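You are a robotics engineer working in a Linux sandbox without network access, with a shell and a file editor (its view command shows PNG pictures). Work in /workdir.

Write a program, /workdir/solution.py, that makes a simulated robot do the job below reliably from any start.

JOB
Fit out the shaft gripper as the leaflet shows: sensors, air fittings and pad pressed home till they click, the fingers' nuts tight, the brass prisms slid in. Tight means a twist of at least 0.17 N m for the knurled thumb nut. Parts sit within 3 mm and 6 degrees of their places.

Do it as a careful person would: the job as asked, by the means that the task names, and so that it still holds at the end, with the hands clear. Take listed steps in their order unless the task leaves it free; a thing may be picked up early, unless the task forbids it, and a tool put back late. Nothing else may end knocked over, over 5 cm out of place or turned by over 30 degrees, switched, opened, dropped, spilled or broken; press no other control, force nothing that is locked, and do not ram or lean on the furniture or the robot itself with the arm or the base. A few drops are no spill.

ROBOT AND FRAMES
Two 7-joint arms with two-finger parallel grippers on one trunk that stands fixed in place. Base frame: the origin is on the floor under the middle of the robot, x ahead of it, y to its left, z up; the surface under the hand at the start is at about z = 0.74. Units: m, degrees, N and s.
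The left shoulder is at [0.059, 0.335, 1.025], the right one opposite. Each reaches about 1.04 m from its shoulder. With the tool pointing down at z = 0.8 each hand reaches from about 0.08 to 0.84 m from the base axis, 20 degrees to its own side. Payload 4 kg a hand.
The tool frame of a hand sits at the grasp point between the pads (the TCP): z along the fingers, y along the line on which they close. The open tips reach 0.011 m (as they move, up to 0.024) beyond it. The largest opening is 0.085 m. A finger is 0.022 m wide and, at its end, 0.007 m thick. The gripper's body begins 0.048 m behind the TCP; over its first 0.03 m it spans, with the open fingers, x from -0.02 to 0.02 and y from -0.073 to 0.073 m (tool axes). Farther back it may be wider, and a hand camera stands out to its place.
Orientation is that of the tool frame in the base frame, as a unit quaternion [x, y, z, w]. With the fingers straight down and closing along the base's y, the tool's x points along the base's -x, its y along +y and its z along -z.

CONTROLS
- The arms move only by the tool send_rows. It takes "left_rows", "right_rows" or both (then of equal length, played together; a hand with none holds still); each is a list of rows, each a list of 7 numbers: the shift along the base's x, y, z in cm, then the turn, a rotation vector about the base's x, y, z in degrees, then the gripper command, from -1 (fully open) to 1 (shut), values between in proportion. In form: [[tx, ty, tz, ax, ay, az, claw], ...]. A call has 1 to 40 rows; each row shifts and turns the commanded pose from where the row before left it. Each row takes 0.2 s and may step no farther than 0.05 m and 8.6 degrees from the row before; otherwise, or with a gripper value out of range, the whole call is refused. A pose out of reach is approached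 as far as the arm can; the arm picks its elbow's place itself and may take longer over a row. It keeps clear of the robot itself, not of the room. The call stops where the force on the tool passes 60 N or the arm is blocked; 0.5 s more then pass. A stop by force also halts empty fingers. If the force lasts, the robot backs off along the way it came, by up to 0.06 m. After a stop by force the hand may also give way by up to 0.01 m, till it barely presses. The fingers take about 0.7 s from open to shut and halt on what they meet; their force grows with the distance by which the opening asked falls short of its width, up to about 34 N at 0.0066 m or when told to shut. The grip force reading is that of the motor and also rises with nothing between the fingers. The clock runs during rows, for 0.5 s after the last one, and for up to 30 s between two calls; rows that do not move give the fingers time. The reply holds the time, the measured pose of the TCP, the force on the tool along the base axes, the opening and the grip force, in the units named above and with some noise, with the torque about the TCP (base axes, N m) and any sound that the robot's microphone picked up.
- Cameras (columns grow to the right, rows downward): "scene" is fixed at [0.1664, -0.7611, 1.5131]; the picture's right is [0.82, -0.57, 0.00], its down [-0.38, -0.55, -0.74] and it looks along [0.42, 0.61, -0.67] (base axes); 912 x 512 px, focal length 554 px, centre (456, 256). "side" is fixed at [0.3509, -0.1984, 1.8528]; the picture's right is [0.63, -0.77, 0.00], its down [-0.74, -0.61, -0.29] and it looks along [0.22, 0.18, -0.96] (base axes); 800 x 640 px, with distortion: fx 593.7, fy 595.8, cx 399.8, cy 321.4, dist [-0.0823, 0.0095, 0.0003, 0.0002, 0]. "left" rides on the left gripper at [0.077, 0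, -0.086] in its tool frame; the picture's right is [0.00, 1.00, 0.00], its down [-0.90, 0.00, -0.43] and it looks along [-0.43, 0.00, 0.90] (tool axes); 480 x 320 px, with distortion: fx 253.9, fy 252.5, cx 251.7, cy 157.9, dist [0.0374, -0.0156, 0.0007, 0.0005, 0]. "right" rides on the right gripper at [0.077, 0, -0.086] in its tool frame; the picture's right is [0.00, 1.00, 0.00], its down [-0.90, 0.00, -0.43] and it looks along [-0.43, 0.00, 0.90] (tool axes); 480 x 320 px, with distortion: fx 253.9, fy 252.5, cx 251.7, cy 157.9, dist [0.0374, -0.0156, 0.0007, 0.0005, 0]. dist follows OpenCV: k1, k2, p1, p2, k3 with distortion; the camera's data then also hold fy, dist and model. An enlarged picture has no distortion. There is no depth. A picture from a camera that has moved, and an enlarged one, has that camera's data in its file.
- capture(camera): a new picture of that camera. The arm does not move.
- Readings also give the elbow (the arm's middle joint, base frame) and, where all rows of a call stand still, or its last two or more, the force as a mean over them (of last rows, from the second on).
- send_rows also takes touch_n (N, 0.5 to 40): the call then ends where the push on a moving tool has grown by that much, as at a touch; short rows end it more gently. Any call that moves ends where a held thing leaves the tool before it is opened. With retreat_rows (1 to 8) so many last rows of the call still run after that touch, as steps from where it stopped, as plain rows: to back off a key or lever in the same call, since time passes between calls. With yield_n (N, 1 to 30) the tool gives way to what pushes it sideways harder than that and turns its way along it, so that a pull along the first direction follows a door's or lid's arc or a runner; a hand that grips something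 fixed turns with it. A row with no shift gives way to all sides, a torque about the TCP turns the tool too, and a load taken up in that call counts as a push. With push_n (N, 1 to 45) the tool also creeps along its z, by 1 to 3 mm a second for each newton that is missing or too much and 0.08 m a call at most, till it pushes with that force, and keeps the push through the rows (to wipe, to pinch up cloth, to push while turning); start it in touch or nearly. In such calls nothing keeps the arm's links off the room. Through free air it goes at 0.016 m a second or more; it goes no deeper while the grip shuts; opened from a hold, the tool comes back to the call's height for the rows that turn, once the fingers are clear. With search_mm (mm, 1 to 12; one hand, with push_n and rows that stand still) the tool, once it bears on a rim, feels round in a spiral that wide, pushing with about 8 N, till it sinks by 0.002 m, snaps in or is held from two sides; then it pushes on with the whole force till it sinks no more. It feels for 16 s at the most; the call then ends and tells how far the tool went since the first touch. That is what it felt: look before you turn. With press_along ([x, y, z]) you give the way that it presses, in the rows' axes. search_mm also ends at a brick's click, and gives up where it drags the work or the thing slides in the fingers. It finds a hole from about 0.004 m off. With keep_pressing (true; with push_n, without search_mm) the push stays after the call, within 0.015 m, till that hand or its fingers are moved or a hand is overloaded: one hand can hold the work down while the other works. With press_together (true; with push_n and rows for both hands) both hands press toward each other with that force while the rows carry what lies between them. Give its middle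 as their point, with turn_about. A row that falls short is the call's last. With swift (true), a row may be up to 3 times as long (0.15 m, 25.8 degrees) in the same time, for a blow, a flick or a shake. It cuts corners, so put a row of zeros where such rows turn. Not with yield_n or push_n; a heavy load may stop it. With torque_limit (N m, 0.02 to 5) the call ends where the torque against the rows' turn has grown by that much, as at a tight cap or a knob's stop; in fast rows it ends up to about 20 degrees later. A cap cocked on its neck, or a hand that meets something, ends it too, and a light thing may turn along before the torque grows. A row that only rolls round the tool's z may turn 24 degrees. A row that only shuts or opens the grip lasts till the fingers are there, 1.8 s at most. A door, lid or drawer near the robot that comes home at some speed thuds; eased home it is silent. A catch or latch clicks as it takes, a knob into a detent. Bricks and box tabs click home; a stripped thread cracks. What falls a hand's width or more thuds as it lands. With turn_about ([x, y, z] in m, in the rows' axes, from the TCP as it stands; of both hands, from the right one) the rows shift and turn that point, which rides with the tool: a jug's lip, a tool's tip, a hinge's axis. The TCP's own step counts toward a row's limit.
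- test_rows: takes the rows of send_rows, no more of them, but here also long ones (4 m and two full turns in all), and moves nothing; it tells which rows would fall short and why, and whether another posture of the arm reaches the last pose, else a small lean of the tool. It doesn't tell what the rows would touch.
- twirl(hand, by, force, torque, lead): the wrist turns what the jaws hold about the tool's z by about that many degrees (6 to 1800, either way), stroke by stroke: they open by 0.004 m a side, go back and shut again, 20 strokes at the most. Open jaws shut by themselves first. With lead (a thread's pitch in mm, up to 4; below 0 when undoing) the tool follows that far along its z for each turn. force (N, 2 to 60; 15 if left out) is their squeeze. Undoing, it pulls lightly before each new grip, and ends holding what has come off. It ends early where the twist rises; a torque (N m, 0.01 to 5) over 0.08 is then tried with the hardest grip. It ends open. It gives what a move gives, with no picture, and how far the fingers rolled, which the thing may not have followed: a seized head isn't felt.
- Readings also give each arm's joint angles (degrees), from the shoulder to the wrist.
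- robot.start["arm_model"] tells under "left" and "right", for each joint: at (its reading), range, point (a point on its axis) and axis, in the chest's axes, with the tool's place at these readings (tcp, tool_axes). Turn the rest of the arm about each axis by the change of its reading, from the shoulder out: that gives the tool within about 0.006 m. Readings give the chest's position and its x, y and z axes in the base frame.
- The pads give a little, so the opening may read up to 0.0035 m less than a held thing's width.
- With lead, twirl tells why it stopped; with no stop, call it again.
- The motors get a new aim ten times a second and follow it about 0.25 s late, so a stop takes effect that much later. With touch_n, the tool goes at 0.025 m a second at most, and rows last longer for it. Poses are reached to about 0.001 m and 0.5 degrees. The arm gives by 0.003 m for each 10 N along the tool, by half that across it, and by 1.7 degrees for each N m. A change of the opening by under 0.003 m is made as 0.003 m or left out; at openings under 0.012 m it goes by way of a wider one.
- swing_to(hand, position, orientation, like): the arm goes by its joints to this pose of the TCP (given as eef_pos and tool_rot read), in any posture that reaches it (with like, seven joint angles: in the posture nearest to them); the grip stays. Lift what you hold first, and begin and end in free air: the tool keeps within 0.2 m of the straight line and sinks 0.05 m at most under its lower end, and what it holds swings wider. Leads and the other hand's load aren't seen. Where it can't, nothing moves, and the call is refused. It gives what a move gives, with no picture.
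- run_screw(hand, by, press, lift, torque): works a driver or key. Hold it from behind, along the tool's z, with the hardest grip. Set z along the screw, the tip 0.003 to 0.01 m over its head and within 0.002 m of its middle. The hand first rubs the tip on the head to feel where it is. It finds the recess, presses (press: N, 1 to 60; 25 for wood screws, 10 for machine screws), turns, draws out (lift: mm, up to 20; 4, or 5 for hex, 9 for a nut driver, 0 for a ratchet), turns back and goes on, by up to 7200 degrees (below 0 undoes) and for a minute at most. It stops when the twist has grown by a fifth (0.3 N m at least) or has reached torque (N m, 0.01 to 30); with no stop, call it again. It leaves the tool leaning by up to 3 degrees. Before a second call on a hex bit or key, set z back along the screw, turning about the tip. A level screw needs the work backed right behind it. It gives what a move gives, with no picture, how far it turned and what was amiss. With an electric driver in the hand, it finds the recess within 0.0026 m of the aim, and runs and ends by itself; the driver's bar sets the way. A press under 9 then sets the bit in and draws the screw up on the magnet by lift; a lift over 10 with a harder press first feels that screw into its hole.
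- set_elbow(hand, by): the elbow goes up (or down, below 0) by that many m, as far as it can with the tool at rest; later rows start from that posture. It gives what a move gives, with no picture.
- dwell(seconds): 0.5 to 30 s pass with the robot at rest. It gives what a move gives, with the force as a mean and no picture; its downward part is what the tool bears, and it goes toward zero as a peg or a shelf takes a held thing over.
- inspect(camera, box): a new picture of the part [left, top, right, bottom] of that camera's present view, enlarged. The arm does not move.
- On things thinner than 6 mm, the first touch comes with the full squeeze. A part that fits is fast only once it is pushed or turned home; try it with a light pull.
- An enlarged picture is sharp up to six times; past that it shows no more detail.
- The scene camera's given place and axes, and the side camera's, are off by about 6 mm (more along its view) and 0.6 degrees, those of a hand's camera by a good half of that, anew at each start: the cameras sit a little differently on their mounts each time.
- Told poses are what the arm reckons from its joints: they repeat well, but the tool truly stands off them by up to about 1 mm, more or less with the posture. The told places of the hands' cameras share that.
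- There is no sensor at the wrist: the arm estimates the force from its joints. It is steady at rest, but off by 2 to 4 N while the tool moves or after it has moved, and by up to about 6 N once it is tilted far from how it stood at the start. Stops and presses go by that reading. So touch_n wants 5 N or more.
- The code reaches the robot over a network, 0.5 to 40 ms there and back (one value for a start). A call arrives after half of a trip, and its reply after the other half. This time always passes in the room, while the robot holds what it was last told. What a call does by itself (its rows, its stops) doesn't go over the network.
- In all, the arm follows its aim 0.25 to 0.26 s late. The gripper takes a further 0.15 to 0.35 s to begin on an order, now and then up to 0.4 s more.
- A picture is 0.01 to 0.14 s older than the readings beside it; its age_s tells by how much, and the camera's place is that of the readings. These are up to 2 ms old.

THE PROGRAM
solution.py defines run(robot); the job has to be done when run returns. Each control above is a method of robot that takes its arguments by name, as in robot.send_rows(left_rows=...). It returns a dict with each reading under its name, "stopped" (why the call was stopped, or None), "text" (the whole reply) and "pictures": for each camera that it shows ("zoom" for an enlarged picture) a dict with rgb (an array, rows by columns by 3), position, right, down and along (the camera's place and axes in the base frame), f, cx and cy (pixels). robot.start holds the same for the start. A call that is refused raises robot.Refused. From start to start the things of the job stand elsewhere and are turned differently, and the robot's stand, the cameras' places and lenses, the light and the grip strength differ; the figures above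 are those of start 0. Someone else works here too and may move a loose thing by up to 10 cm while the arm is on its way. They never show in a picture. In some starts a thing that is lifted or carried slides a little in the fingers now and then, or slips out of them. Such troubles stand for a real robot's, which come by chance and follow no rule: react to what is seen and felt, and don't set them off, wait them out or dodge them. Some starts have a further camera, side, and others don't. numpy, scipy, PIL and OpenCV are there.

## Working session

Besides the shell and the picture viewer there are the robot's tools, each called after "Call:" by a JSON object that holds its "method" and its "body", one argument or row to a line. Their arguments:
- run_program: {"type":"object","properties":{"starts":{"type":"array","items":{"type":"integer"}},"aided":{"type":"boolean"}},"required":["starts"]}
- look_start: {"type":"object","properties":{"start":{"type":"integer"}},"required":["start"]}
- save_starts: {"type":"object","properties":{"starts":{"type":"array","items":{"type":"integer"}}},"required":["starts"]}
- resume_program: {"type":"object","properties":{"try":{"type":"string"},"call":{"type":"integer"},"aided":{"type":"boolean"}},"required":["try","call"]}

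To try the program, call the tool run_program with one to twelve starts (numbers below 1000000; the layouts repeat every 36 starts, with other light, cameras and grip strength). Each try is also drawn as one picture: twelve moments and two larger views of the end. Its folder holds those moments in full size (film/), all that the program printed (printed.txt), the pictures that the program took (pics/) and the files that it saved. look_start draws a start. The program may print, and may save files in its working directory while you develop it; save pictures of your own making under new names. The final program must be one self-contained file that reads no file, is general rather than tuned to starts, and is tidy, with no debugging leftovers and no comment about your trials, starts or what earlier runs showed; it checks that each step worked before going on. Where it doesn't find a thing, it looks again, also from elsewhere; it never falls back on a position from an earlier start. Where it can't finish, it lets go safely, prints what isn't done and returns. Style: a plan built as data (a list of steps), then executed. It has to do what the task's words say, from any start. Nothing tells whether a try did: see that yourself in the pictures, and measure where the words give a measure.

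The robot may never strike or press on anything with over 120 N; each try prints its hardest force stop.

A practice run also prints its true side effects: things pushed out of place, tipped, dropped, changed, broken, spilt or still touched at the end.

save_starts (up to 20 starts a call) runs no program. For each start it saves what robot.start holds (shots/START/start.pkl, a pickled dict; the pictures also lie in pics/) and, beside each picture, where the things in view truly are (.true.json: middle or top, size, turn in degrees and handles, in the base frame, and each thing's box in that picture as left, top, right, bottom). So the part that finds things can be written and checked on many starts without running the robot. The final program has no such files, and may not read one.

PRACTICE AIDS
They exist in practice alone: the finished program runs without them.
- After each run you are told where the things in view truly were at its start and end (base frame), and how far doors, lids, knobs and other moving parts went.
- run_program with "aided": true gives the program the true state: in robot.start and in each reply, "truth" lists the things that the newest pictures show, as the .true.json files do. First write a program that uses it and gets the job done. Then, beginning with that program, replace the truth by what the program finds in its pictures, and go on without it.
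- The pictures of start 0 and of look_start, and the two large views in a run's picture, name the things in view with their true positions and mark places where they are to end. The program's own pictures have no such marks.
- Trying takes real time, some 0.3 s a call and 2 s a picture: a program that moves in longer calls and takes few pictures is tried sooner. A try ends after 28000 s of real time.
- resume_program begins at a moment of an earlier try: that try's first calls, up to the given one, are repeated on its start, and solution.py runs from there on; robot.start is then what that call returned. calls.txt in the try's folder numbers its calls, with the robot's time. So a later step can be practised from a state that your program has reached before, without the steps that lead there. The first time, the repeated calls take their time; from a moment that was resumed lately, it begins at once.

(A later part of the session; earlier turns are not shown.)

```bash
cd /workdir; sed -n 1700,2134p solution.py
```

```text
        nearer, farther = np.sort([np.linalg.norm(grid - hand.shoulder[:2], axis=-1) for hand in self.hands], axis=0)
        merit = (np.minimum(clearance, 0.08) - 0.3 * np.maximum(farther - 0.62, 0) - 0.3 * np.maximum(0.45 - nearer, 0)
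                 - 0.01 * np.linalg.norm(grid - thing.middle[:2], axis=-1))
        return grid[np.unravel_index(merit.argmax(), merit.shape)]


# ---------------------------------------------------------------- carrying out the steps

ATTEMPTS = 12
DETOUR = 14.0
PUSH = {"press": 30.0, "set": 12.0, "screw": 8.0, "slide": 12.0}
AIMS = [(0, 0), (0, 0), (1, 0), (-1, 0), (0, 1), (0, -1)]
HOME = 2 * MM
NUT_WIDTH, THREAD, PITCH, TIGHT = 24.6 * MM, 6 * MM, 1 * MM, 0.17
READINGS = 18   # of the twist, to be averaged


@dataclass
class Load:
    """A part between the jaws."""
    hand: Hand
    kind: Kind
    grasp: Grasp
    in_tool: np.ndarray

    @property
    def pose(self):
        return self.hand.pose @ self.in_tool

    @property
    def outline(self):
        return apply(self.in_tool, self.kind.shape.samples[:, :3])

    def tool_for(self, T, height=0.0):
        return raised(T @ inverse(self.in_tool), height)


class Fitter(Workplace):
    def __init__(self, robot):
        super().__init__(robot)
        self.leads = []     # where parts went missing, as (kind, place)

    def persist(self, work, *arguments):
        """Repeats a piece of work until it tells that it is done, getting clear after each mishap."""
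        for _ in range(ATTEMPTS):
            try:
                if work(*arguments):
                    return True
            except self.mishaps as trouble:
                print(f"Trouble: {trouble}.")
                with suppress(*self.mishaps):
                    self.withdraw()
                if isinstance(trouble, DeadEnd):
                    break
        return False

    def advance(self, step):
        """Makes the next move toward a step; tells whether the step is then seen to be done."""
        if step not in self.fitted:
            move = self.choose(step)
            stuck = [t for t in self.at_hand(step.kind)[0]
                     if not move or (t.fallen and move.to_seat and not move.thing.fallen)]
            if any(self.drag_clear(thing) for thing in stuck):
                return False
            if not move:
                raise DeadEnd(f"no {step.kind.name} is to be had")
            self.bring(move, step)
        if step in self.fitted and step.action == "screw":
            self.tighten(step)
        return step in self.fitted

    def review(self):
        """Takes a last look from two sides, and strikes off any part that should show in its place and does not."""
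        middle, corners = apply(self.body, (0, 0, DECK_TOP * MM)), apply(self.body, BODY.corners)
        views = [self.face(middle, 0.2, roll).look(corners, 0.03) for roll in (0, 110)]
        self.follow_body(views, 3)
        for step, T in list(self.fitted.items()):
            found = refine(views, step.kind.shape, self.body @ T, ON_SEAT, (2, 1, 0.6), self.standing(but=step))
            if found.in_sight > 0.3 and found.score < FAINT:
                del self.fitted[step]
        return True

    def stand_clear(self):
        for hand in sorted(self.hands, key=lambda hand: hand is not self.hand):
            self.park(hand)
            hand.set_opening(WIDEST)
        return True

    def lost(self, kind, place, how):
        self.leads.append((kind, place))
        return Trouble(f"the {kind.name} {how}")

    def withdraw(self):
        """Lets go of whatever a hand holds, after setting it down, and lifts the hand clear."""
        for hand in self.hands:
            if hand.holds:
                hand.feel(raised(hand.pose, TABLE_Z + 0.02 - hand.pose[2, 3]))
                hand.set_opening(hand.opening + RELEASE_GAP)
            if hand.pose[2, 3] < 0.92:
                hand.move(*(hand.eased(backed(hand.pose, height)) for height in (0.02, 0.05)))

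    # -- choosing

    def at_hand(self, kind):
        """The loose parts of a kind, the surest first, and how many more are needed."""
        wanted = sum(step.kind is kind and step not in self.fitted for step in PLAN)
        things = sorted((t for t in self.loose if t.kind is kind), key=lambda t: -t.score)[:wanted]
        return things, wanted - len(things)

    def choose(self, step):
        """The next move toward a step, if there is one: a part to its seat, or else to a better place or attitude."""
        while self.leads:
            kind, place = self.leads.pop()
            if self.at_hand(kind)[1]:
                self.search(kind, place)
        seats = [self.body @ step.seat @ turn for turn in step.kind.alike]
        while True:
            things, missing = self.at_hand(step.kind)
            for group in ([t for t in things if t.fallen], things):
                move = Transfer(np.inf)
                for thing in (t for t in group if t.upright):
                    move = plan_transfer(self.hands, thing, seats, self.room(but=thing), best=move)
                for thing in group if move.cost > 2 * DETOUR else ():
                    move = self.plan_aside(thing, self.room(but=thing), seats, move)
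                move = (self.make_way(step, move.thing) or move) if move.hand else self.uncover(group)
                if move:
                    return move
            if not missing or not self.search(step.kind, self.body[:3, 3]):
                return None

    def plan_aside(self, thing, room, seats=None, best=Transfer(np.inf)):
        """The easiest way to stand a thing on a clear spot, turned to suit the seats, or at least to lay it there."""
        kind, spot = thing.kind, flat(*self.clear_spot(thing, room), 0)
        for rank, rest in enumerate(rests_of(kind)[:1 if thing.upright else None]):
            goals = spot @ np.array(all_round(rest, 30))
            onward = np.full(len(goals), DETOUR)
            if rank:
                onward += 100 + 10 * rank + 2 * max(tilt_of(rest) - 90, 0) + 25 * goals[:, 0, 2]
            elif seats:
                ahead = [plan_transfer(self.hands, Thing(kind, T), seats, room).cost
                         for T in goals[:1 if kind.round else None]]
                onward += np.minimum(ahead, np.inf if thing.upright else 40)
            if onward.min() < best.cost:
                best = plan_transfer(self.hands, thing, goals, room, onward, best)
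        return best

    def uncover(self, things):
        """A move that takes a neighbour away from parts that cannot be got at."""
        for thing in things:
            for other in sorted(self.loose, key=lambda t: norm(t.middle - thing.middle))[1:]:
                if norm(other.middle - thing.middle) < thing.kind.shape.radius + other.kind.shape.radius + 0.02:
                    move = self.plan_aside(other, self.room(but=other))
                    if move.hand:
                        return move
        return None

    def make_way(self, step, chosen):
        """A move that gets a loose part away from the body if the step's part would shut it in."""
        near = [t for t in self.loose if t is not chosen and norm(t.middle - (self.body @ step.seat)[:3, 3]) < 0.2]
        fixed = [(BODY, self.body)] + [(s.kind.shape, self.body @ s.seat) for s in (*self.fitted, step)]
        before, after = Room(self.foreign, fixed[:-1]), Room(self.foreign, fixed)
        for thing in near:
            if self.plan_aside(thing, after).cost > self.plan_aside(thing, before).cost + 20:
                move = self.plan_aside(thing, self.room(but=thing))
                if move.hand:
                    return move
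        return None

    # -- taking and putting down

    def bring(self, move, step):
        in_body = inverse(self.body) @ move.goal
        load = self.take(move)
        try:
            if not move.to_seat:
                return self.set_down(load, move.goal)
            clicked = self.insert(load, step, in_body)
        except self.mishaps as trouble:
            if load.hand.holds:
                move.hand.shunned.append(move.goal @ move.grasp.tool)
                self.set_down(load, move.start)
                self.refind_body()
                raise
            if not move.to_seat or norm((load.pose - move.goal)[:2, 3]) > 0.02:
                raise self.lost(load.kind, load.pose[:3, 3], "slipped out of the jaws") from trouble
            print(f"Trouble: the {load.kind.name} slipped out of the jaws, perhaps onto its seat.")
            clicked = False
        self.release(load)
        self.confirm(step, clicked)

    def take(self, move):
        hand, thing, grasp, shape = move.hand, move.thing, move.grasp, move.thing.kind.shape
        self.use(hand)
        hand.set_opening(grasp.width + grasp.gap, wait=False)
        hand.shunned.append(move.start @ grasp.tool)
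        self.travel(hand, hand.eased(backed(move.start @ grasp.tool, LOOK_HEIGHT)))
        view, covers = hand.look(apply(move.start, shape.corners), 0.01), self.standing(but=thing)
        nearby = recognise(view, shape, [move.start], thing.middle, 0.008, covers)
        found = best_of(refine([view], shape, T, ON_BENCH, CLOSING_IN, covers) for T in (move.start, nearby.pose))
        if found.score < FAINT:
            self.loose.remove(thing)
            raise self.lost(thing.kind, thing.middle, "is no longer where it was")
        thing.pose = found.pose
        tool = found.pose @ grasp.tool
        hand.move(hand.eased(backed(tool, LOOK_HEIGHT - 0.01)))
        short = hand.feel(hand.eased(backed(tool, 0.02)), tool)
        if short > 0.002:
            raise Trouble("the jaws met something on the way down")
        hand.set_opening(0)
        self.loose.remove(thing)
        if abs(hand.opening - grasp.width) > 0.003:
            hand.set_opening(max(hand.opening, grasp.width) + grasp.gap)
            raise self.lost(thing.kind, thing.middle, "is not between the jaws")
        hand.shunned.pop()
        off = inverse(hand.pose) @ tool
        centred = pose(off[:3, 3] * (1, 0, 1), turn_between(np.eye(4), off) * (0, 1, 0))
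        load = Load(hand, thing.kind, grasp, centred @ inverse(grasp.tool))
        self.watch(load, [0])
        return load

    def watch(self, load, slides=range(-4, 13, 2)):
        """Looks how the part sits in the jaws now; slides (mm) are how far down it may have gone."""
        hand, shape, covers = load.hand, load.kind.shape, self.standing()
        if not hand.holds:
            raise Trouble(f"the {load.kind.name} is not in the jaws")
        view = hand.look(apply(load.pose, shape.corners), 0.008)
        fits = {slide: refine([view], shape, raised(load.pose, -slide * MM),
                              (3e-4, 2e-4, 1e-3 if slide else 2e-4, 0.1, 0.2, 0.1), (0.8, 0.5, 0.4), covers, hand.pose)
                for slide in slides}
        found = fits[max(fits, key=lambda slide: fits[slide].score - 0.05 * bool(slide))]
        swung = refine([view], shape, found.pose, (0.002, 2e-4, 0.002, 0.1, 3, 0.1), CLOSING_IN, covers, hand.pose)
        found = swung if swung.score > found.score + 0.15 else found
        if found.score > PASSABLE:
            load.in_tool = inverse(hand.pose) @ found.pose

    def release(self, load):
        hand = load.hand
        hand.set_opening(load.grasp.width + RELEASE_GAP)
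        hand.move(*(hand.eased(backed(hand.pose, height)) for height in (0.015, 0.035)))

    def set_down(self, load, goal):
        hand = load.hand
        self.travel(hand, hand.eased(load.tool_for(goal, 0.03)), load.outline)
        self.watch(load)
        hand.move(hand.eased(load.tool_for(goal, 0.02)))
        hand.feel(load.tool_for(goal, -0.002), touch=5)
        self.enter(Thing(load.kind, goal))
        self.release(load)

    def drag_clear(self, thing):
        """Draws a part that cannot be gripped into the open, with the shut jaws on it; tells whether it could."""
        drag = plan_drag(self.hands, thing, self.room(but=thing))
        if drag:
            hand, tool, way = drag
            self.use(hand)
            hand.shunned.append(tool)
            hand.set_opening(0)
            self.travel(hand, hand.eased(raised(tool, 0.02)))
            self.loose.remove(thing)
            self.leads.append((thing.kind, thing.middle + way))
            if MM < hand.feel(raised(tool, -0.006)) < 0.012:
                bearing = raised(hand.pose, -0.003)
                hand.feel(bearing, hand.eased(shifted(bearing, way)), touch=18)
            hand.move(hand.eased(raised(hand.pose, 0.03)))
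        return bool(drag)

    # -- seating

    def insert(self, load, step, in_body):
        """Brings the held part over its seat and down as far as it goes; tells whether it clicked."""
        hand, lead_in = load.hand, load.kind.lead_in * MM
        end = THREAD if step.action == "screw" else load.grasp.let_go
        # A prism's back is not chamfered, so it keeps off the finger, the more so where it hides it from the camera.
        stand_off = np.array([0.45 * (1 + load.in_tool[0, 0]) if load.kind is PRISMS else 0.0, 0.0])

        def seat():
            return self.body @ self.play(step) @ in_body

        def sight(margin, reach):
            self.watch(load)
            view, covers = hand.look(seat()[:3, 3], margin), [(load.kind.shape, load.pose)]
            seen = self.follow_body([view], reach, covers)
            self.follow_finger(view, step, covers)
            return seen

        self.travel(hand, load.tool_for(seat(), lead_in + 0.02), load.outline, descend=False)
        if not sight(0.09, 5) and not self.follow_body([hand.look()], 12, [(load.kind.shape, load.pose)]):
            raise Trouble("the body is no longer where it was")
        hand.move(hand.eased(load.tool_for(seat(), lead_in + 0.015)), load.tool_for(seat(), lead_in + 0.005))
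        for aim in AIMS:
            sight(0.055, 1.5)
            target = shifted(seat(), (self.body @ step.seat)[:3, :2] @ (stand_off + aim) * MM)
            hand.settle_at(load.tool_for(target, lead_in + 0.002))
            free, clicks = hand.force, hand.clicks
            if hand.feel(load.tool_for(target, end - 0.004)) > 0.005 or step.action == "press":
                hand.press(PUSH[step.action], load.tool_for(target, end - 0.005)[2, 3], free)
            if step.action == "press" and hand.clicks > clicks:
                return True
            if step.action == "press" or (load.pose - target)[2, 3] > end + HOME:
                self.watch(load, range(-20, 13, 2))
            if (load.pose - target)[2, 3] < (lead_in - 0.004 if step.action == "press" else end + HOME):
                return False
            hand.move(raised(hand.pose, 0.004), load.tool_for(target, lead_in + 0.005))
        raise Trouble(f"the {load.kind.name} does not go in")

    def finger_under(self, step):
        return next((s for s in self.fitted if np.allclose(s.seat @ PRISM_IN_FINGER, step.seat)), None)

    def play(self, step):
        """How far the finger that takes a step's part stands off its own seat."""
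        finger = self.finger_under(step)
        return self.fitted[finger] @ inverse(finger.seat) if finger else np.eye(4)

    def follow_finger(self, view, step, covers):
        finger = self.finger_under(step)
        if finger:
            found = refine([view], FINGER, self.body @ finger.seat, (5e-4, 5e-4, 1e-5, 1e-3, 1e-3, 1), CLOSING_IN,
                           self.standing(but=finger) + covers)
            if found.support > LIKELY:
                self.fitted[finger] = inverse(self.body) @ found.pose

    def inspect(self, step, heights=(0, 4, 8, 12)):
        """Where a step's part is, if it is seen over its seat, from where the hand is or else from elsewhere."""
        shape = step.kind.shape
        enough = SURE if shape is FINGER else LIKELY    # a bare slide looks much like a finger's foot
        for roll in (None, 60, -60):
            seat = self.body @ self.play(step) @ step.seat
            if roll is not None:
                self.follow_body([self.face(apply(seat, shape.middle), 0.1, roll).look()], 12)
            view, covers = self.hand.look(apply(seat, shape.corners), 0.015), self.standing(but=step)
            found = best_of(refine([view], shape, raised(seat, height * MM), ON_SEAT, CLOSING_IN, covers)
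                            for height in heights)
            if found.score > enough:
                return found.pose, (found.pose - seat)[2, 3]
        self.fitted.pop(step, None)
        raise self.lost(step.kind, seat[:3, 3], "is not on its seat")

    def confirm(self, step, clicked):
        """Makes sure that a part that was let go is home, and pushes it there if it is not."""
        end = THREAD * (step.action == "screw")
        seen, height = self.inspect(step)
        if (step.action == "press" and not clicked) or (step.action == "slide" and height > HOME):
            clicked = self.push_home(step, seen) and step.action == "press"
            seen, height = self.inspect(step)
        if height > end + 1.5 * HOME and not clicked:
            self.enter(Thing(step.kind, seen))
            raise Trouble(f"the {step.kind.name} stands {height / MM:.0f} mm above its seat")
        self.fitted[step] = raised(inverse(self.body) @ seen, end - height)

    def push_home(self, step, seen):
        """Presses on top of a part with the shut jaws; tells whether it clicked."""
        hand = self.hand
        touching = tips_on(hand.pose, apply(seen, step.kind.shape.corners[:, 2].max() * UP))
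        hand.move(hand.eased(raised(touching, 0.01)))
        hand.set_opening(0)
        free, clicks = hand.force, hand.clicks
        deepest = raised(touching, (self.body @ step.seat - seen)[2, 3] - 0.004)
        hand.feel(hand.eased(touching), deepest)
        hand.press(1.2 * PUSH[step.action], deepest[2, 3], free)
        hand.move(hand.eased(raised(touching, 0.03)))
        hand.set_opening(0.045)
        return hand.clicks > clicks

    # -- the nuts

    def tighten(self, step):
        """Runs a nut down its stud and turns on, till the twist is felt and the nut is seen to be down."""
        hand, stroke = plan_stroke(self.hands, self.body @ step.seat, self.room(but=step))
        if not hand:
            raise Trouble("no hand can turn the nut")
        stroke, middle = inverse(self.body) @ stroke, len(stroke) // 2
        height = (self.fitted[step] - step.seat)[2, 3]
        self.use(hand)
        hand.set_opening(NUT_WIDTH + PICK_GAP, wait=False)
        self.travel(hand, hand.eased(raised(self.body @ stroke[middle], 0.03)))
        self.follow_body([hand.look((self.body @ step.seat)[:3, 3], 0.07)], 3)
        stroke = self.body @ stroke
        hand.move(hand.eased(raised(stroke[middle], height + 0.012)), *(raised(T, height) for T in stroke[middle::-1]))
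        twist = self.turn_nut(hand, stroke, height)
        hand.set_opening(NUT_WIDTH + RELEASE_GAP)
        hand.move(*stroke[:middle + 1], *(hand.eased(raised(stroke[middle], up)) for up in (0.015, 0.035)))
        _, height = self.inspect(step, (0, 3, 6))
        self.fitted[step] = raised(step.seat, np.clip(height, 0, THREAD))
        if height > HOME or twist < TIGHT:
            raise Trouble("the nut is not tight")
        print(f"Screwed a nut {step.place} with a twist of {twist:.2f} N m.")

    def turn_nut(self, hand, stroke, height):
        """Turns a nut briskly down from a height, then slowly on until it resists; tells the twist that it took."""
        lead, twists = PITCH * norm(turn_between(stroke[0], stroke[-1])) / 360, []
        while len(twists) < READINGS or (len(twists) < 3 * READINGS and np.mean(twists[-READINGS:]) < TIGHT):
            hand.set_opening(0)
            if abs(hand.opening - NUT_WIDTH) > 0.003:
                return 0.0
            if height > -0.1 * MM:
                self.brisk_stroke(hand, stroke, lead)
                height -= lead
            else:
                twists += list(self.slow_stroke(hand, stroke) - self.slow_stroke(hand, stroke))
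        return np.mean(twists[-READINGS:])

    @staticmethod
    def brisk_stroke(hand, stroke, lead):
        """Turns the hand through a stroke, bearing down lightly, opens it and goes back, ending lower by lead."""
        forth = [stroke[0], *(raised(T, -0.0015) for T in stroke[1:])]
        hand.play(steps_along(forth))
        hand.set_opening(NUT_WIDTH + RELEASE_GAP)
        hand.play(steps_along([forth[-1], *(raised(T, -lead) for T in stroke[-2::-1])]))

    @staticmethod
    def slow_stroke(hand, stroke):
        """Turns the hand through a stroke, opens it and goes back.

        Tells the torques against the turn on the way, each the mean of the reading and of what the arm's give shows.
        """
        torques = []
        for here, there in zip(stroke, stroke[1:]):
            hand.play(steps_along([here, there], turn_pace=1.3))
            torques.append((hand.torque[2] + turn_between(there, hand.pose)[2] / GIVE) / 2)
        hand.set_opening(NUT_WIDTH + RELEASE_GAP)
        hand.play(steps_along(stroke[::-1]))
        return np.array(torques)


def run(robot):
    fitter, done = Fitter(robot), []
    if fitter.persist(fitter.survey):
        done = list(itertools.takewhile(lambda step: fitter.persist(fitter.advance, step), PLAN))
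        fitter.persist(fitter.review)
    fitter.persist(fitter.stand_clear)
    undone = [step for step in PLAN if step not in done or step not in fitter.fitted]
    for step in undone:
        print(f"Not done: {step}.")
    if not undone:
        print("The shaft gripper is fitted out.")
```

```bash
cd /workdir; grep -l twirl runs/*/calls.txt | head -20; ls runs | sed 's/_.*//' | uniq -c | tr '\n' ' '; echo; ls; ls dev; cat build.py
```

```text
runs/010_start1/calls.txt
runs/013_start10/calls.txt
runs/013_start12/calls.txt
runs/013_start2/calls.txt
runs/013_start4/calls.txt
runs/013_start5/calls.txt
runs/013_start8/calls.txt
runs/013_start9/calls.txt
runs/023_start53/calls.txt
runs/023_start55/calls.txt
runs/023_start59/calls.txt
runs/025_start53/calls.txt
runs/025_start61/calls.txt
      1 003       1 004       1 005       1 006       1 007       6 008       4 009       1 010       1 011       1 012       8 013       4 014       5 015       4 016       3 017       5 018       4 019       6 020       6 021      10 022       3 023       2 024       2 025      10 026       4 027       1 028       1 029       1 030       8 031       4 032       4 033       4 034      12 035 
build.py
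dev
pics
runs
shots
solution.py
src
src_013
start0
v
L
ba0.py
base0.py
blk.py
bodies.pkl
body3.txt
body_fit.pkl
brief.py
calls.py
drop.py
drop2.py
ed.py
full.py
gap.py
hook.py
lg.py
lib.py
meas.py
meas_body.py
meas_body2.py
meas_body3.py
meas_parts.py
mont.py
newdrag.py
o1.txt
o2.txt
olddrag.py
pb.pkl
res.py
sh.py
t1.py
t10.py
t2.py
t3.py
t4.py
t5.py
t6.py
t7.py
t8.py
t9.py
t_bv.py
t_cal.py
t_chg.py
t_dead.py
t_deck.py
t_elb.py
t_empty.py
t_false.py
t_fin.py
t_fin2.py
t_find.py
t_gap.py
t_gap2.py
t_give.py
t_grip.py
t_gs.py
t_held.py
t_keys.py
t_lay.py
t_left.py
t_loc.py
t_map.py
t_n2.py
t_noplan.py
t_nut.py
t_pb.py
t_pb2.py
t_plan.py
t_post.py
t_sc.py
t_sens.py
t_tight.py
t_tq.py
t_tw.py
t_x.py
t_z.py
tri.py
import sys,glob,re
src=''.join(open(f).read() for f in sorted(glob.glob('/workdir/src/[a-y]_*.py')))
if len(sys.argv)>1:
    out=src+open('/workdir/dev/hook.py').read()+''.join(open(f'/workdir/dev/{a}.py').read() for a in sys.argv[1:])
else:
    out=''.join(l for l in src.splitlines(True) if not re.match(r'\s*(note|keep)\(',l))
    assert not re.search(r'\b(note|keep|wdelta|delta)\(|\.n\b',out), re.findall(r'.*(?:\b(?:note|keep|wdelta|delta)\(|\.n\b).*',out)
open('/workdir/solution.py','w').write(out)
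import builtins,dis
g={}; code=compile(out,'solution.py','exec'); import types; m=types.ModuleType('solution'); sys.modules['solution']=m; exec(code,m.__dict__)
def walk(c):
    for i in dis.get_instructions(c):
        if i.opname=='LOAD_GLOBAL' and i.argval not in m.__dict__ and not hasattr(builtins,i.argval): print('UNDEFINED',i.argval,c.co_name)
    for k in c.co_consts:
        if hasattr(k,'co_code'): walk(k)
walk(code)
for a in sorted(set(re.findall(r'(?:self|hand|load|fitter|room|view|grasp|thing|kind|move|step|found)\.(\w+)',out))):
    if not re.search(r'def %s\b|self\.%s\b[^=\n]*= |^    %s: '%(a,a,a),out,re.M) and a not in('n','mean','min','max','sum'): print('attr?',a)
print(len(out.splitlines()),'lines')
```

```bash
cd /workdir; sed -n 776,1025p solution.py
```

```text
    best = jointly(turned(best.pose, (x, y, 0), apply(best.pose, shape.middle)) for x in (-8, 0, 8) for y in (-8, 0, 8))
    level = levelled(kind, best.pose)
    lowered = raised(level, TABLE_Z - apply(level, shape.corners)[:, 2].min())
    simpler = jointly([lowered], ON_BENCH), jointly([level], ON_SOMETHING)
    return next((fit for fit in simpler if fit.score > best.score - 0.04), best)


# ---------------------------------------------------------------- one arm with its camera

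DOWN = pose(rotvec=(0, 180, 0))
SHOULDER = np.array([0.059, 0.335, 1.025])
ROW_SHIFT, ROW_TURN, MOST_ROWS = 0.04, 8.0, 40
UPPER_ARM, FOREARM, WRIST_BACK, LONGEST = 0.4208, 0.3143, 0.3095, 0.731
MOST_BEND, MOST_ROLL, MOST_LEAN = 108.0, 182.0, 72.0
GIVE = 1.7      # degrees for each N m


class Trouble(Exception):
    """An attempt did not work out."""


class DeadEnd(Trouble):
    """Another attempt would not help."""


def pointing_down(x, y, z, yaw=0.0):
    """A tool pose with the jaws straight down; at yaw 0 the camera looks away from the robot."""
    return flat(x, y, z, yaw) @ DOWN


def backed(T, distance):
    """A tool pose, raised on a way that keeps what is between the jaws midway between them."""
    return shifted(T, distance * unit(UP - T[2, 1] * T[:3, 1]))


def lean_and_yaw(T):
    """Splits a tool pose into a lean from straight down (a rotation vector) and a yaw."""
    lean = least_turn(-UP, T[:3, 2])
    return lean, yaw_of(pose(rotvec=-lean) @ T @ DOWN)


def steps_along(poses, turn_pace=8.5):
    """The shifts (m) and turns (degrees) that lead from each pose to the next."""
    steps = []
    for here, there in zip(poses, poses[1:]):
        step = np.r_[there[:3, 3] - here[:3, 3], turn_between(here, there)]
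        pieces = int(norm(step[3:]) / turn_pace) + 1
        steps += [step / pieces] * pieces
    return steps


class Hand:
    def __init__(self, robot, name):
        self.robot, self.name = robot, name
        self.side = 1 if name == "left" else -1
        self.shoulder = SHOULDER * (1, self.side, 1)
        self.lens = robot.capture(camera=name)["pictures"][name]
        self.mount_error = np.eye(4)
        self.claw = -1.0
        self.sounds = []
        self.shunned = []       # tool poses at which something went wrong
        self.read(robot.start)

    def read(self, reply):
        self.pose = pose(reply[self.name + "_eef_pos"])
        self.pose[:3, :3] = Rotation.from_quat(reply[self.name + "_tool_rot"]).as_matrix()
        self.opening = reply[self.name + "_opening"]
        self.force = np.array(reply[self.name + "_wrist_force"])
        self.torque = np.array(reply[self.name + "_ft_torque"])
        self.joints = np.array(reply[self.name + "_joint angles"])
        if reply.get("heard"):
            self.sounds.append(str(reply["heard"]))
        return reply

    @property
    def camera_in_tool(self):
        return CAMERA_MOUNT @ self.mount_error

    @property
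    def holds(self):
        return self.claw > 0.99 and self.opening > 0.004

    @property
    def clicks(self):
        return sum("snap" in sound or "click" in sound for sound in self.sounds)

    # -- what it can reach

    def to_wrist(self, tools):
        return tools[..., :3, 3] - WRIST_BACK * tools[..., :3, 2] - self.shoulder

    def posture(self, tools):
        """The seven joint angles, with the elbow on top, for a tool pose or an array of them."""
        x, y, z = (tools[..., :3, i] for i in range(3))
        to_wrist = self.to_wrist(tools)
        span, way = np.linalg.norm(to_wrist, axis=-1, keepdims=True), unit(to_wrist)
        across = unit(np.cross(UP, way))
        cosine = np.clip((FOREARM ** 2 + span ** 2 - UPPER_ARM ** 2) / (2 * FOREARM * span), -1, 1)
        forearm = cosine * way + np.sqrt(1 - cosine ** 2) * np.cross(across, way)
        upper_arm = unit(to_wrist - FOREARM * forearm)
        swing, twist, roll = self.side * np.degrees(np.arctan2(
            [-way[..., 1], dot(z, across), -dot(forearm, y)],
            [way[..., 0], dot(z, np.cross(across, forearm)), dot(forearm, x)]))
        return np.array([swing, angle_between(UP, upper_arm), 0 * swing, angle_between(upper_arm, forearm),
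                         twist, angle_between(forearm, z), roll])

    def effort(self, tools, lift):
        """How awkward each of an array of tool poses is; infinite where it, or a lift from it, is out of reach."""
        to_wrist, lean = self.to_wrist(tools), angle_between(-UP, tools[..., :3, 2])
        span, stretch = np.sort(np.linalg.norm([to_wrist, to_wrist + lift * UP], axis=-1), axis=0)
        from_other_arm = np.linalg.norm(to_wrist[..., :2] + (0, 2 * self.shoulder[1]), axis=-1)
        able = ((stretch < LONGEST) & (span > 0.27) & (from_other_arm > 0.19)
                & (lean < MOST_LEAN) & (np.abs(tools[..., 2, 1]) < 0.6))
        tools, lean = tools[able], lean[able]
        twist, bend, roll = np.abs(self.posture(tools)[4:])
        cost = (0.25 * lean + 10 * ramp(lean, 45, 65) + 40 * np.abs(tools[:, 2, 1])
                + 15 * ramp(stretch[able], LONGEST - 0.016, LONGEST) ** 2 + roll / 60 + 30 * ramp(roll, 135, 165)
                + 30 * ramp(bend, 30, 15) + 30 * ramp(bend, MOST_BEND - 10, MOST_BEND) + 30 * ramp(twist, 95, 125))
        for T in self.shunned:
            cost += 15 * ((np.abs(tools - T) < (0.35, 0.35, 0.35, 0.02)).all((1, 2)))
        efforts = np.full(able.shape, np.inf)
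        efforts[able] = np.where((bend < MOST_BEND) & (twist < 125), cost, np.inf)
        return efforts

    def eased(self, T):
        """The pose, tipped outward and shifted toward the shoulder as far as it takes to be in reach."""
        outward = unit(self.to_wrist(T) * (1, 1, 0))
        leans = (turned(T, np.cross(outward, UP) * lean) for lean in range(0, 90, 2))
        T = next((L for L in leans if self.posture(L)[5] < MOST_BEND), T)
        to_wrist = self.to_wrist(T)
        excess = norm(to_wrist[:2]) - np.sqrt(max(LONGEST ** 2 - to_wrist[2] ** 2, 0.01))
        return shifted(T, -max(excess, 0) * outward)

    def viewpoint(self, point, distance, roll):
        """A pose that points at a point from a distance, leaning no more than the reach asks for.

        roll is the last joint's angle: at 0 the camera looks toward the shoulder, at 180 away from it.
        """
        outward = unit((point - self.shoulder) * (1, 1, 0))
        T = pointing_down(*(point + distance * UP), np.degrees(np.arctan2(*outward[1::-1])) + 180 - self.side * roll)
        leans = (turned(T, np.cross(outward, UP) * lean, point) for lean in range(0, 60, 2))
        return next((L for L in leans if norm(self.to_wrist(L)) < LONGEST - 0.015), self.eased(T))

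    # -- moving

    def send(self, steps, **options):
        """Plays steps with the present grip; tells why they ended early, if they did.

        Rows count to two decimals, so the way is rounded as a whole, not step by step.
        """
        way = np.round(np.cumsum(steps, axis=0) * (100, 100, 100, 1, 1, 1), 2)
        rows = [[*row, self.claw] for row in np.diff(way, axis=0, prepend=0).tolist()]
        reply = self.read(self.robot.send_rows(**{self.name + "_rows": rows}, **options))
        return reply["stopped"] or next((f"{key}: {reply[key]}" for key in reply if "out of reach" in key), None)

    def hold_still(self, rows=2):
        self.send([np.zeros(6)] * rows)

    def path(self, goals, pace):
        """For each goal, the poses that lead to it, turning the way round that the last joint allows."""
        legs, here, roll = [], self.pose, self.joints[6]
        for goal in goals:
            (lean0, yaw0), (lean1, yaw1) = lean_and_yaw(here), lean_and_yaw(goal)
            roll += wrap(self.posture(goal)[6] - self.posture(here)[6] + self.side * (yaw1 - yaw0))
            turn = min((wrap(yaw1 - yaw0) + k * 360 for k in (-1, 0, 1)),
                       key=lambda t: abs(t) + 30 * max(abs(roll - self.side * t) - MOST_ROLL, 0))
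            roll = np.clip(roll - self.side * turn, -175, 175)
            start, way = here[:3, 3], goal[:3, 3] - here[:3, 3]
            n = int(np.ceil(max(norm(way) / pace, np.hypot(turn, norm(lean1 - lean0)) / ROW_TURN) - 1e-4))
            legs.append([turned(pointing_down(*(start + s * way), yaw0 + s * turn), lean0 + s * (lean1 - lean0))
                         for s in np.linspace(0, 1, n + 1)])
            here = goal
        return legs

    def steps_through(self, goals, pace=ROW_SHIFT):
        return [step for leg in self.path(goals, pace) for step in steps_along(leg)]

    def play(self, steps):
        for first in range(0, len(steps), MOST_ROWS):
            stop = self.send(steps[first:first + MOST_ROWS])
            if stop:
                raise Trouble(f"the {self.name} arm stopped: {stop}")

    def move(self, *goals):
        self.play(self.steps_through(goals) + [np.zeros(6)] * 2)

    def settle_at(self, goal):
        """Goes to a goal nearby and corrects what it missed it by."""
        for _ in range(3):
            self.move(goal)
            if norm((self.pose - goal)[:2, 3]) < 0.4 * MM:
                break

    def swing(self, goal):
        """Goes to a goal high over the bench by the joints, which brings the elbow back on top."""
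        self.read(self.robot.swing_to(hand=self.name, position=goal[:3, 3].tolist(), like=self.posture(goal).tolist(),
                                      orientation=Rotation.from_matrix(goal[:3, :3]).as_quat().tolist()))

    def feel(self, *goals, touch=6.0):
        """Goes slowly through goals until something is touched; tells how far above the last the tool is then."""
        pace = max(0.005, norm((goals[-1] - self.pose)[:3, 3]) / 25)
        self.send(self.steps_through(goals, pace)[:MOST_ROWS] or [np.zeros(6)], touch_n=touch)
        return (self.pose - goals[-1])[2, 3]

    def press(self, force, deepest, free):
        """Pushes straight down, giving way sideways, till a click, the force or the depth, and lets up again.

        free is the force reading in free air.
        """
        start, sent, clicks = self.pose[:3, 3], np.zeros(3), self.clicks
        inward = unit((self.shoulder - start) * (1, 1, 0))
        for _ in range(30):
            felt = self.force - free
            if felt[2] > (min(force, 10) if self.clicks > clicks else force) or self.pose[2, 3] < deepest:
                break
            down = 2.5 * MM * ramp(norm(felt[:2]), 5, 2)
            step = np.r_[np.clip(felt[:2] * 0.2 * MM, -MM, MM), -down] + 0.12 * down * inward
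            if self.send([np.r_[step, 0, 0, 0]]):
                return
            sent += step
        self.send([np.r_[self.pose[:3, 3] - start - sent, 0, 0, 0] / 3] * 3)

    def set_opening(self, opening, wait=True):
        self.claw = float(np.clip(1 - 2 * opening / WIDEST, -1, 1))
        if wait:
            self.hold_still(1)

    # -- looking

    def look(self, points=None, margin=0.0):
        """A picture enlarged round points of the base frame; with none, the whole view."""
        height, width = self.lens["rgb"].shape[:2]
        size = np.array([width, height], float)
        middle, half = size / 2, size / 2
        if points is not None:
            seen = apply(inverse(self.pose @ self.camera_in_tool), np.atleast_2d(points))
            depth = np.maximum(seen[:, 2:], 0.03)
            pixels = self.lens["f"] * seen[:, :2] / depth + (self.lens["cx"], self.lens["cy"])
            rim = self.lens["f"] * margin / depth
            low, high = (pixels - rim).min(0), (pixels + rim).max(0)
            half = size / 2 * np.clip(((high - low) / size).max(), 1 / 6, 1)
            middle = np.clip((low + high) / 2, half, size - half)
        frame = [int(round(v)) for v in (*(middle - half), *(middle + half))]
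        picture = self.robot.inspect(camera=self.name, box=frame)["pictures"]["zoom"]
        return View(picture, self.pose, self.camera_in_tool, self.opening)


# ---------------------------------------------------------------- the plan

ACROSS = {"x": (0, 0, 90), "y": (0, 0, 0), "z": (90, 0, 0)}
```

```bash
cd /workdir; grep -h twirl runs/023_start5*/calls.txt runs/025_start*/calls.txt | head -20; grep -i -h "twirl\|twist" runs/023_start53/printed.txt runs/025_start53/printed.txt runs/025_start61/printed.txt | cut -c1-330 | head -40; sed -n 1386,1408p solution.py
```

```text
318 574.2 s twirl
323 589.1 s twirl
312 555.2 s twirl
317 570.7 s twirl
327 551.9 s twirl
332 566.6 s twirl
707 941.5 s twirl
711 960.2 s twirl
715 971.6 s twirl
719 983.5 s twirl
723 995.4 s twirl
716 932.2 s twirl
720 947.0 s twirl
724 963.3 s twirl
728 981.6 s twirl
732 1000.9 s twirl
[254 459s p72] twists [0.225 0.155]
[318 574s p77] STOPPED the twist at the wrist rose to the torque asked for
[321 578s p78] EXP twirl 0.25 adv 5.0
[326 595s p79] EXP twirl 0.6 adv 5.0
[707 942s p165] STOPPED the twist at the wrist rose to the torque asked for
[708 942s p166] EXP twirl 0.2 the twist at the wrist rose to the torque asked for 35.0 2 (107.0, 0.824)
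[711 960s p166] STOPPED the twist at the wrist rose to the torque asked for
[712 960s p167] EXP twirl 0.25 the twist at the wrist rose to the torque asked for 35.0 2 (107.0, 0.824)
[716 972s p168] EXP twirl 0.3 None 60.0 1 (107.0, 0.824)
[720 984s p169] EXP twirl 0.35 None 60.0 1 (106.0, 0.824)
[724 995s p170] EXP twirl 0.4 None 60.0 1 (106.0, 0.824)
The nut onto the front left stud took a twist of 1.00 N m.
[716 932s p174] STOPPED the twist at the wrist rose to the torque asked for
[717 932s p175] EXP twirl 0.2 the twist at the wrist rose to the torque asked for 2.0 2 (75.0, 0.824)
[720 947s p175] STOPPED the twist at the wrist rose to the torque asked for
[721 947s p176] EXP twirl 0.25 the twist at the wrist rose to the torque asked for 1.0 2 (75.0, 0.824)
[724 963s p176] STOPPED the twist at the wrist rose to the torque asked for
[725 963s p177] EXP twirl 0.3 the twist at the wrist rose to the torque asked for 23.0 2 (75.0, 0.824)
[729 982s p178] EXP twirl 0.35 None 60.0 2 (75.0, 0.824)
[733 1001s p179] EXP twirl 0.4 None 60.0 2 (74.0, 0.824)
The nut onto the front left stud took a twist of 1.00 N m.
    return drag


def plan_stroke(hands, seat, room):
    """The hand and its tool poses, in turning order, for a long and easy stroke that runs a nut down."""
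    best = (np.inf, None, None)
    for grasp in (g for g in grasps_of(NUTS, True) if tilt_of(g.tool) > 140):
        tools = seat @ np.array(ROUND[::-1]) @ grasp.tool
        cramping = np.array([grasp.cramping(room, T, RELEASE_GAP) for T in tools])
        for hand in hands:
            costs = 2 * hand.effort(tools, 0.012) + cramping + grasp.grip.cost
            for first, length in itertools.product(range(-len(tools), 0), range(2, 9)):
                stroke = np.arange(first, first + length + 1)
                best = min(best, (costs[stroke].mean() + 60 / length, hand, tools[stroke]), key=lambda b: b[0])
    return best[1:]


# ---------------------------------------------------------------- looking over the bench

PARK = (0.44, 0.52, 1.07, 120)
STATIONS = [(0.37, 0.12, 1.06, 30), (0.67, 0.12, 1.02, 35), (0.67, 0.42, 1.02, 55), (0.42, 0.45, 1.06, 60)]
OTHER_STATIONS = [(0.5, 0.5, 1.04, 230), (0.7, 0.3, 1.0, 250), (0.62, 0.0, 1.02, 170), (0.42, 0.2, 1.02, 280)]
```

```bash
cd /workdir; for d in runs/03[1-5]_*; do echo -n "$(basename $d): "; grep -o "twist of [0-9.]*" $d/printed.txt | awk '{printf "%s ",$3}'; echo; done; wc -l runs/035_start1000/calls.txt; cat dev/calls.py | head -30
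```

```text
031_start76: 0.20 0.20 0.19 0.19 
031_start77: 0.26 0.25 0.29 0.25 
031_start78: 0.20 0.20 0.20 0.20 
031_start79: 0.21 0.19 0.23 0.19 
031_start80: 0.19 0.21 0.21 0.21 
031_start81: 0.24 0.25 0.25 0.26 
031_start82: 0.17 0.18 0.18 0.19 
031_start83: 0.31 0.31 0.30 0.29 
032_start84: 
032_start85: 
032_start86: 
032_start87: 
033_start88: 
033_start89: 
033_start90: 
033_start91: 
034_start92: 
034_start93: 
034_start94: 
034_start95: 
035_start1000: 0.17 0.20 0.17 0.17 
035_start1001: 0.24 0.23 0.21 0.20 
035_start1002: 0.21 0.28 0.25 0.25 
035_start1003: 0.18 0.20 0.18 0.21 
035_start1004: 0.20 0.20 0.23 0.23 
035_start1005: 0.18 0.19 0.20 0.18 
035_start1006: 0.17 0.20 0.20 0.21 
035_start1007: 0.17 0.22 0.21 0.20 
035_start1008: 0.28 0.26 0.29 0.28 
035_start1009: 0.24 0.25 0.20 0.20 
035_start1010: 0.17 0.22 0.20 0.20 
035_start1011: 0.28 0.23 0.28 0.30 
1198 runs/035_start1000/calls.txt
import pickle,sys,glob,numpy as np
np.set_printoptions(suppress=True,linewidth=200,precision=3)
for a in sys.argv[1:]:
    r,i,j=a.split(':'); C=pickle.load(open(glob.glob(f'/workdir/runs/{r}')[0]+'/log.pkl','rb'))[4]; print('==',a)
    for n in range(int(i),int(j)+1):
        f,k,rep=C[n-1]
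        if f in('inspect','capture'): continue
        h=k.get('hand') or ('left' if 'left_rows' in k else 'right'); rows=np.array(k.get(h+'_rows',np.zeros((0,7))))
        if f=='test_rows': print(n,f,rep); continue
        print(n,len(rows),np.round(rows.sum(0)[:6],1).tolist(),rep[h+'_eef_pos'],np.round(rep[h+'_joint angles']).astype(int).tolist(),rep[h+'_wrist_force'],{a:str(b)[:110] for a,b in rep.items() if b and not a.startswith(('left_','right_','chest','time'))and 'allow' not in a})
```

```bash
cd /workdir; md5sum solution.py; awk '{print $1,$2,$4}' runs/035_start1000/calls.txt | awk '$3!="send_rows"' | awk '$1>230 && $1<1080' | tr '\n' ';'; echo; grep -n "^NUT\b\|^NUT =\|^NUTS\|^ROUND\|RELEASE_GAP =\|PICK_GAP" solution.py | head; sed -n 268,345p solution.py; sed -n 1075,1133p solution.py
```

```text
50418237fa062ef2af6e6671a9603fd7  solution.py
242 251.9 inspect;245 264.3 inspect;249 269.1 inspect;251 272.5 inspect;252 272.9 inspect;254 274.4 inspect;255 274.7 inspect;267 285.7 inspect;269 290.3 inspect;273 295.2 inspect;275 298.5 inspect;276 299.1 inspect;278 300.7 inspect;279 301.2 inspect;286 309.4 inspect;289 321.5 inspect;293 326.1 inspect;295 330.9 inspect;296 331.4 inspect;298 333.3 inspect;299 333.8 inspect;304 339.8 inspect;306 343.5 inspect;310 348.1 inspect;315 356.3 inspect;316 356.6 inspect;318 364.5 inspect;322 369.5 inspect;324 372.5 inspect;325 373.1 inspect;327 374.7 inspect;328 375.4 inspect;335 383.4 inspect;338 393.5 inspect;342 398.3 inspect;344 403.2 inspect;345 403.8 inspect;347 405.7 inspect;348 406.4 inspect;360 418.5 inspect;362 422.6 inspect;366 427.4 inspect;368 431.3 inspect;369 431.7 inspect;371 433.3 inspect;372 433.6 inspect;379 441.0 inspect;381 443.7 inspect;536 797.4 inspect;539 808.4 inspect;543 813.1 inspect;545 817.3 inspect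;546 817.7 inspect;548 819.5 inspect;549 820.0 inspect;555 826.6 inspect;557 829.2 inspect;712 1178.4 inspect;715 1188.1 inspect;719 1193.0 inspect;721 1197.7 inspect;722 1198.1 inspect;724 1199.7 inspect;725 1200.2 inspect;732 1207.8 inspect;735 1219.4 inspect;907 1617.7 inspect;910 1629.5 inspect;914 1634.2 inspect;916 1638.5 inspect;917 1639.2 inspect;919 1641.2 inspect;920 1641.6 inspect;927 1648.9 inspect;930 1660.4 inspect;
320:NUT = Shape([Lathe([(6.8, 0), (6.8, 13)], "black"), Lathe([(12.3, 13), (12.3, 24)], "black")],
1074:ROUND = tuple(all_round(np.eye(4), 15))
1100:NUTS = Kind("thumb nut", NUT, "black", 2e-4, ROUND, ((0.92, 0, -0.39), *ON_SIDE_OR_HEAD), 10,
1247:PICK_GAP, RELEASE_GAP = 0.010, 0.006
1282:        step, gap = (5, PICK_GAP) if grip in kind.grips else (10, RELEASE_GAP)
2073:        hand.set_opening(NUT_WIDTH + PICK_GAP, wait=False)


def make_body():
    solids = [box(-99.2, 61.8, -125.5, 125.5, 0, 11.7, "metal"),
              box(-95.4, -68.6, -99.4, 99.4, 11.7, MANIFOLD_TOP, "metal"),
              box(-57.7, 57.7, -118.5, 118.5, 11.7, DECK_TOP, "black"),
              Lathe([(4.8, DECK_TOP), (4.8, 64.8), (3.8, 65.9)], "metal", sides=12)]
    for side in (-1, 1):
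        solids.append(bevelled_post(0, side * SOCKET, 11.6, 11.6, 1.2, DECK_TOP, 74.5, "black"))
        solids += [Lathe([(3.9, MANIFOLD_TOP), (3.9, 41), (2.8, 42.1)], "brass", NIPPLE, side * y, 12)
                   for y in (25, 75)]
    for sx, sy in CORNERS:
        solids += [box(sx * 20.4, sx * 51.55, sy * 30.35, sy * 111.6, DECK_TOP, SLIDE_TOP, "metal"),
                   Lathe([(3, SLIDE_TOP), (3, 81), (1.8, 82)], "metal", sx * ROW, sy * STUD, 12),
                   Lathe([(2.95, SLIDE_TOP), (2.95, 68.3), (1.9, 69.4)], "metal", sx * ROW, sy * DOWEL, 12)]
    return Shape(solids, [(0, side * SOCKET, 74.5, 7.05) for side in (-1, 1)], spacing=2.0)


def make_finger():
    solids = [box(-38.75, 38.75, -14.8, 14.8, 0, 12.1, "metal"),
              box(18.8, 38.75, -14.8, 14.8, 12.1, 36.2, "metal"),
              extrusion([(18.8, 36.2), (28.8, 36.2), (28.8, 72), (25.1, 72), (18.8, 62.2)], -14.8, 14.8, "metal")]
    for side in (-1, 1):
        solids += [box(28.8, 38.75, side * 9.4, side * 14.8, 36.2, 72, "metal"),
                   box(35.05, 38.75, side * 4.4, side * 9.4, 36.2, 72, "metal")]
    return Shape(solids, [(-22, 0, 12.1, 3.35), (3.9, 0, 12.1, 3.35)], spacing=1.2)


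def make_prism():
    def tapered(xs, half, xs_end):
        return Solid([(x, s * half, z) for x in xs for s in (-1, 1) for z in (2.5, 33.5)]
                     + [(x, s * (half - 1.2), z) for x in xs_end for s in (-1, 1) for z in (0, 36)], "brass")

    return Shape([extrusion([(-2.1, 0), (12.3, 0), (12.3, 4.5), (4.35, 18), (-2.1, 18)], -14.8, 14.8, "brass"),
                  extrusion([(-2.1, 36), (12.3, 36), (12.3, 31.5), (4.35, 18), (-2.1, 18)], -14.8, 14.8, "brass"),
                  tapered((-12.2, -6.8), 9, (-11, -8)), tapered((-8, -2.1), 4, (-8, -2.1))])


def make_jaw():
    """One pad of the robot's gripper: origin at the tip of its face, y outward."""
    outline = ((11, -37.5), (11, -3.4), (10, -1), (7.6, 0))
    return Shape([Solid([(s * x, y, z) for s in (-1, 1) for y in (0, 6.6) for x, z in outline], "black")], spacing=1.5)


BODY = make_body()
FINGER = make_finger()
PRISM = make_prism()
PAD = Shape([Lathe([(12, 0), (12, 29)], "red"), Lathe([(9, 29), (9, 41), (6, 44)], "red")])
SENSOR = Shape([Lathe([(5.2, 0), (6, 0.8), (6, 44.8)], "steel"), Lathe([(6, 44.8), (6, 53.3), (5.3, 54)], "orange")],
               [(0, 0, 44.8, 6)])
VALVE = Shape([Lathe([(9.5, 0), (9.5, 25)], "blue"), Lathe([(5.7, 25), (5.7, 36)], "steel")])
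SILENCER = Shape([Lathe([(9.5, 0), (9.5, 15.1)], "black"), Lathe([(8.5, 15.1), (8.5, 38), (6.5, 41)], "brown")])
NUT = Shape([Lathe([(6.8, 0), (6.8, 13)], "black"), Lathe([(12.3, 13), (12.3, 24)], "black")],
            [(0, 0, z, 4.05) for z in (0, 24)])
HOLDER = Shape([bevelled_post(0, 0, 54, 24, 3.5, 0, 23.5, "wood")], [(s * 28, 0, 23.5, 7.5) for s in (-1, 1)], 1.5)
JAW = make_jaw()
JAW_WITH_LINKS = Shape(JAW.solids + [
    box(-7.5, 7.5, 6.6, 13.2, -40, -6, "black", False),
    Solid([(s * x, y, z) for s in (-1, 1)
           for x, y, z in ((13.5, 1, -38), (13.5, 14, -37), (13.5, 31, -46), (20, 1, -62), (20, 38, -62),
                           (20, -8, -100), (20, 50, -100))], "black", False)], spacing=5.0)
PALM = Shape([*(Solid([(a * x, b * y, z) for a, b in CORNERS for x, y, z in quarter], "black")
                for quarter in (((20, 22, -48), (30, 43, -80), (38, 43, -100)),
                                ((13.5, 52, -49), (13.5, 63, -60), (13.5, 67, -75), (13.5, 60, -85)))),
              Lathe([(46, -340), (46, -130), (38, -100)], "black", sides=12),
              box(-56, -34, -18, 18, -121, -85, "black"), box(38, 99, -15, 15, -118, -82, "black"),
              box(38, 78, -46, 46, -170, -130, "black")], spacing=5.0)

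CAMERA_MOUNT = pose((0.077, 0, -0.086), (0, -25.5, 0)) @ flat(0, 0, 0, 90)
WIDEST = 0.0853


def tip_depth(opening):
    """How far the jaws' tips reach beyond the TCP."""
    return np.sqrt(0.0575 ** 2 - (opening / 2 - 0.0057) ** 2) - 0.0327


def jaw_poses(opening):
EITHER_END_UP = (np.eye(4), pose((0, 0, 36 * MM), (180, 0, 0)))
ON_SIDE_OR_HEAD = ((1, 0, 0), (0, 0, 1))

PADS = Kind("pad", PAD, "red", 1e-4, ROUND, ON_SIDE_OR_HEAD, 13.5,
            (Grip((0, 0, 15), 24, 9), Grip((0, 0, 21), 24, 8, cost=5)),
            pinches("y", 24, (0, 0, 14), (0, 0, 22), (0, 0, 6)) + pinches("y", 18, (0, 0, 36))
            + pinches("z", 44, (0, 0, 22)))
SENSORS = Kind("sensor", SENSOR, "orange", 4e-5, ROUND, ON_SIDE_OR_HEAD, 18,
               (Grip((0, 0, 39), 12, 14), Grip((0, 0, 43), 12, 9, cost=5)),
               pinches("y", 12, (0, 0, 30), (0, 0, 44), (0, 0, 10)) + pinches("z", 54, (0, 0, 27)))
VALVES = Kind("throttle valve", VALVE, "blue", 6e-5, ROUND, ON_SIDE_OR_HEAD, 12,
              (Grip((0, 0, 14), 19, 9), Grip((0, 0, 18), 19, 7, cost=5)),
              pinches("y", 19, (0, 0, 12), (0, 0, 19), (0, 0, 5)) + pinches("y", 11.4, (0, 0, 31))
              + pinches("z", 36, (0, 0, 18)))
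SILENCERS = Kind("silencer", SILENCER, "brown", 1e-4, ROUND, ((1, 0, 0.04), (0, 0, 1)), 12,
                 (Grip((0, 0, 28), 17, 10), Grip((0, 0, 30), 17, 8, cost=3)),
                 pinches("y", 17, (0, 0, 26), (0, 0, 33)) + pinches("y", 19, (0, 0, 7))
                 + pinches("z", 41, (0, 0, 20.5)))
FINGERS = Kind("finger", FINGER, "metal", 2e-4, (np.eye(4),),
               ((0, 1, 0), (0, -1, 0), (1, 0, 0), (-0.57, 0, -0.82), (-0.684, 0, 0.729)), 22,
               (Grip((29, 0, 56), 29.6, 12), Grip((28.8, 0, 54), 20, 10, "x")),
               pinches("y", 29.6, (29, 0, 30), (29, 0, 46), (27, 0, 10), (8, 0, 6), (30, 0, 62),
                       (-12, 0, 6), (-30, 0, 6))
               + pinches("x", 20, *((28.8, y, z) for y in (0, -8, 8) for z in (42, 26, 54)))
               + pinches("z", 12.1, *((x, y, 6.05) for x in (-8, -28) for y in (0, -8, 8))))
NUTS = Kind("thumb nut", NUT, "black", 2e-4, ROUND, ((0.92, 0, -0.39), *ON_SIDE_OR_HEAD), 10,
            (Grip((0, 0, 18.5), 24.6, 7), Grip((0, 0, 20), 24.6, 4, cost=5)),
            pinches("y", 24.6, (0, 0, 18.5)) + pinches("y", 13.6, (0, 0, 6)) + pinches("z", 24, (0, 0, 12)))
PRISMS = Kind("prism", PRISM, "brass", 2.5e-4, EITHER_END_UP, ((1, 0, 0), (-1, 0, 0), (0, 1, 0), (-0.5, 0.87, 0)), 36,
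              (Grip((10.5, 0, 28), 29.6, 9), Grip((0, 0, 31.5), 24.5, 5, "x", cost=28, stays_above=36)),
              pinches("y", 29.6, (1, 0, 18), (4, 0, 26), (8, 0, 31))
              + pinches("x", 24.5, (0, 0, 32), (0, -4, 32), (0, 4, 32))
              + pinches("z", 36, (3, 0, 18), (5, 8, 18)))


def on_body(x, y, z, yaw=0.0):
    return flat(x * MM, y * MM, z * MM, yaw)


SIDES = {"left": 1, "right": -1}
SLIDES = {f"{row} {side}": on_body(x, y * 71.0, SLIDE_TOP, -90 * y)
          for row, x in (("back", ROW), ("front", -ROW)) for side, y in SIDES.items()}
NUT_ON_FINGER, PRISM_IN_FINGER = on_body(-22, 0, 12.1), on_body(41.4, 0, 36.2)

PLAN = [
    Step("press", PADS, "onto the middle pin", on_body(0, 0, 52.5)),
    *(Step("press", SENSORS, f"into the {side} socket", on_body(0, y * SOCKET, 56.5)) for side, y in SIDES.items()),
    *(Step("press", VALVES, f"onto the inner {side} nipple", on_body(NIPPLE, y * 25, MANIFOLD_TOP))
      for side, y in SIDES.items()),
    *(Step("press", SILENCERS, f"onto the outer {side} nipple", on_body(NIPPLE, y * 75, MANIFOLD_TOP))
      for side, y in SIDES.items()),
    *(Step("set", FINGERS, f"on the {name} slide", slide) for name, slide in SLIDES.items()),
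    *(Step("screw", NUTS, f"onto the {name} stud", slide @ NUT_ON_FINGER) for name, slide in SLIDES.items()),
    *(Step("slide", PRISMS, f"into the {name} finger", slide @ PRISM_IN_FINGER) for name, slide in SLIDES.items()),
]
KINDS = (FINGERS, PRISMS, PADS, VALVES, SILENCERS, NUTS, SENSORS)


# ---------------------------------------------------------------- what stands on the bench, and the room round it
```

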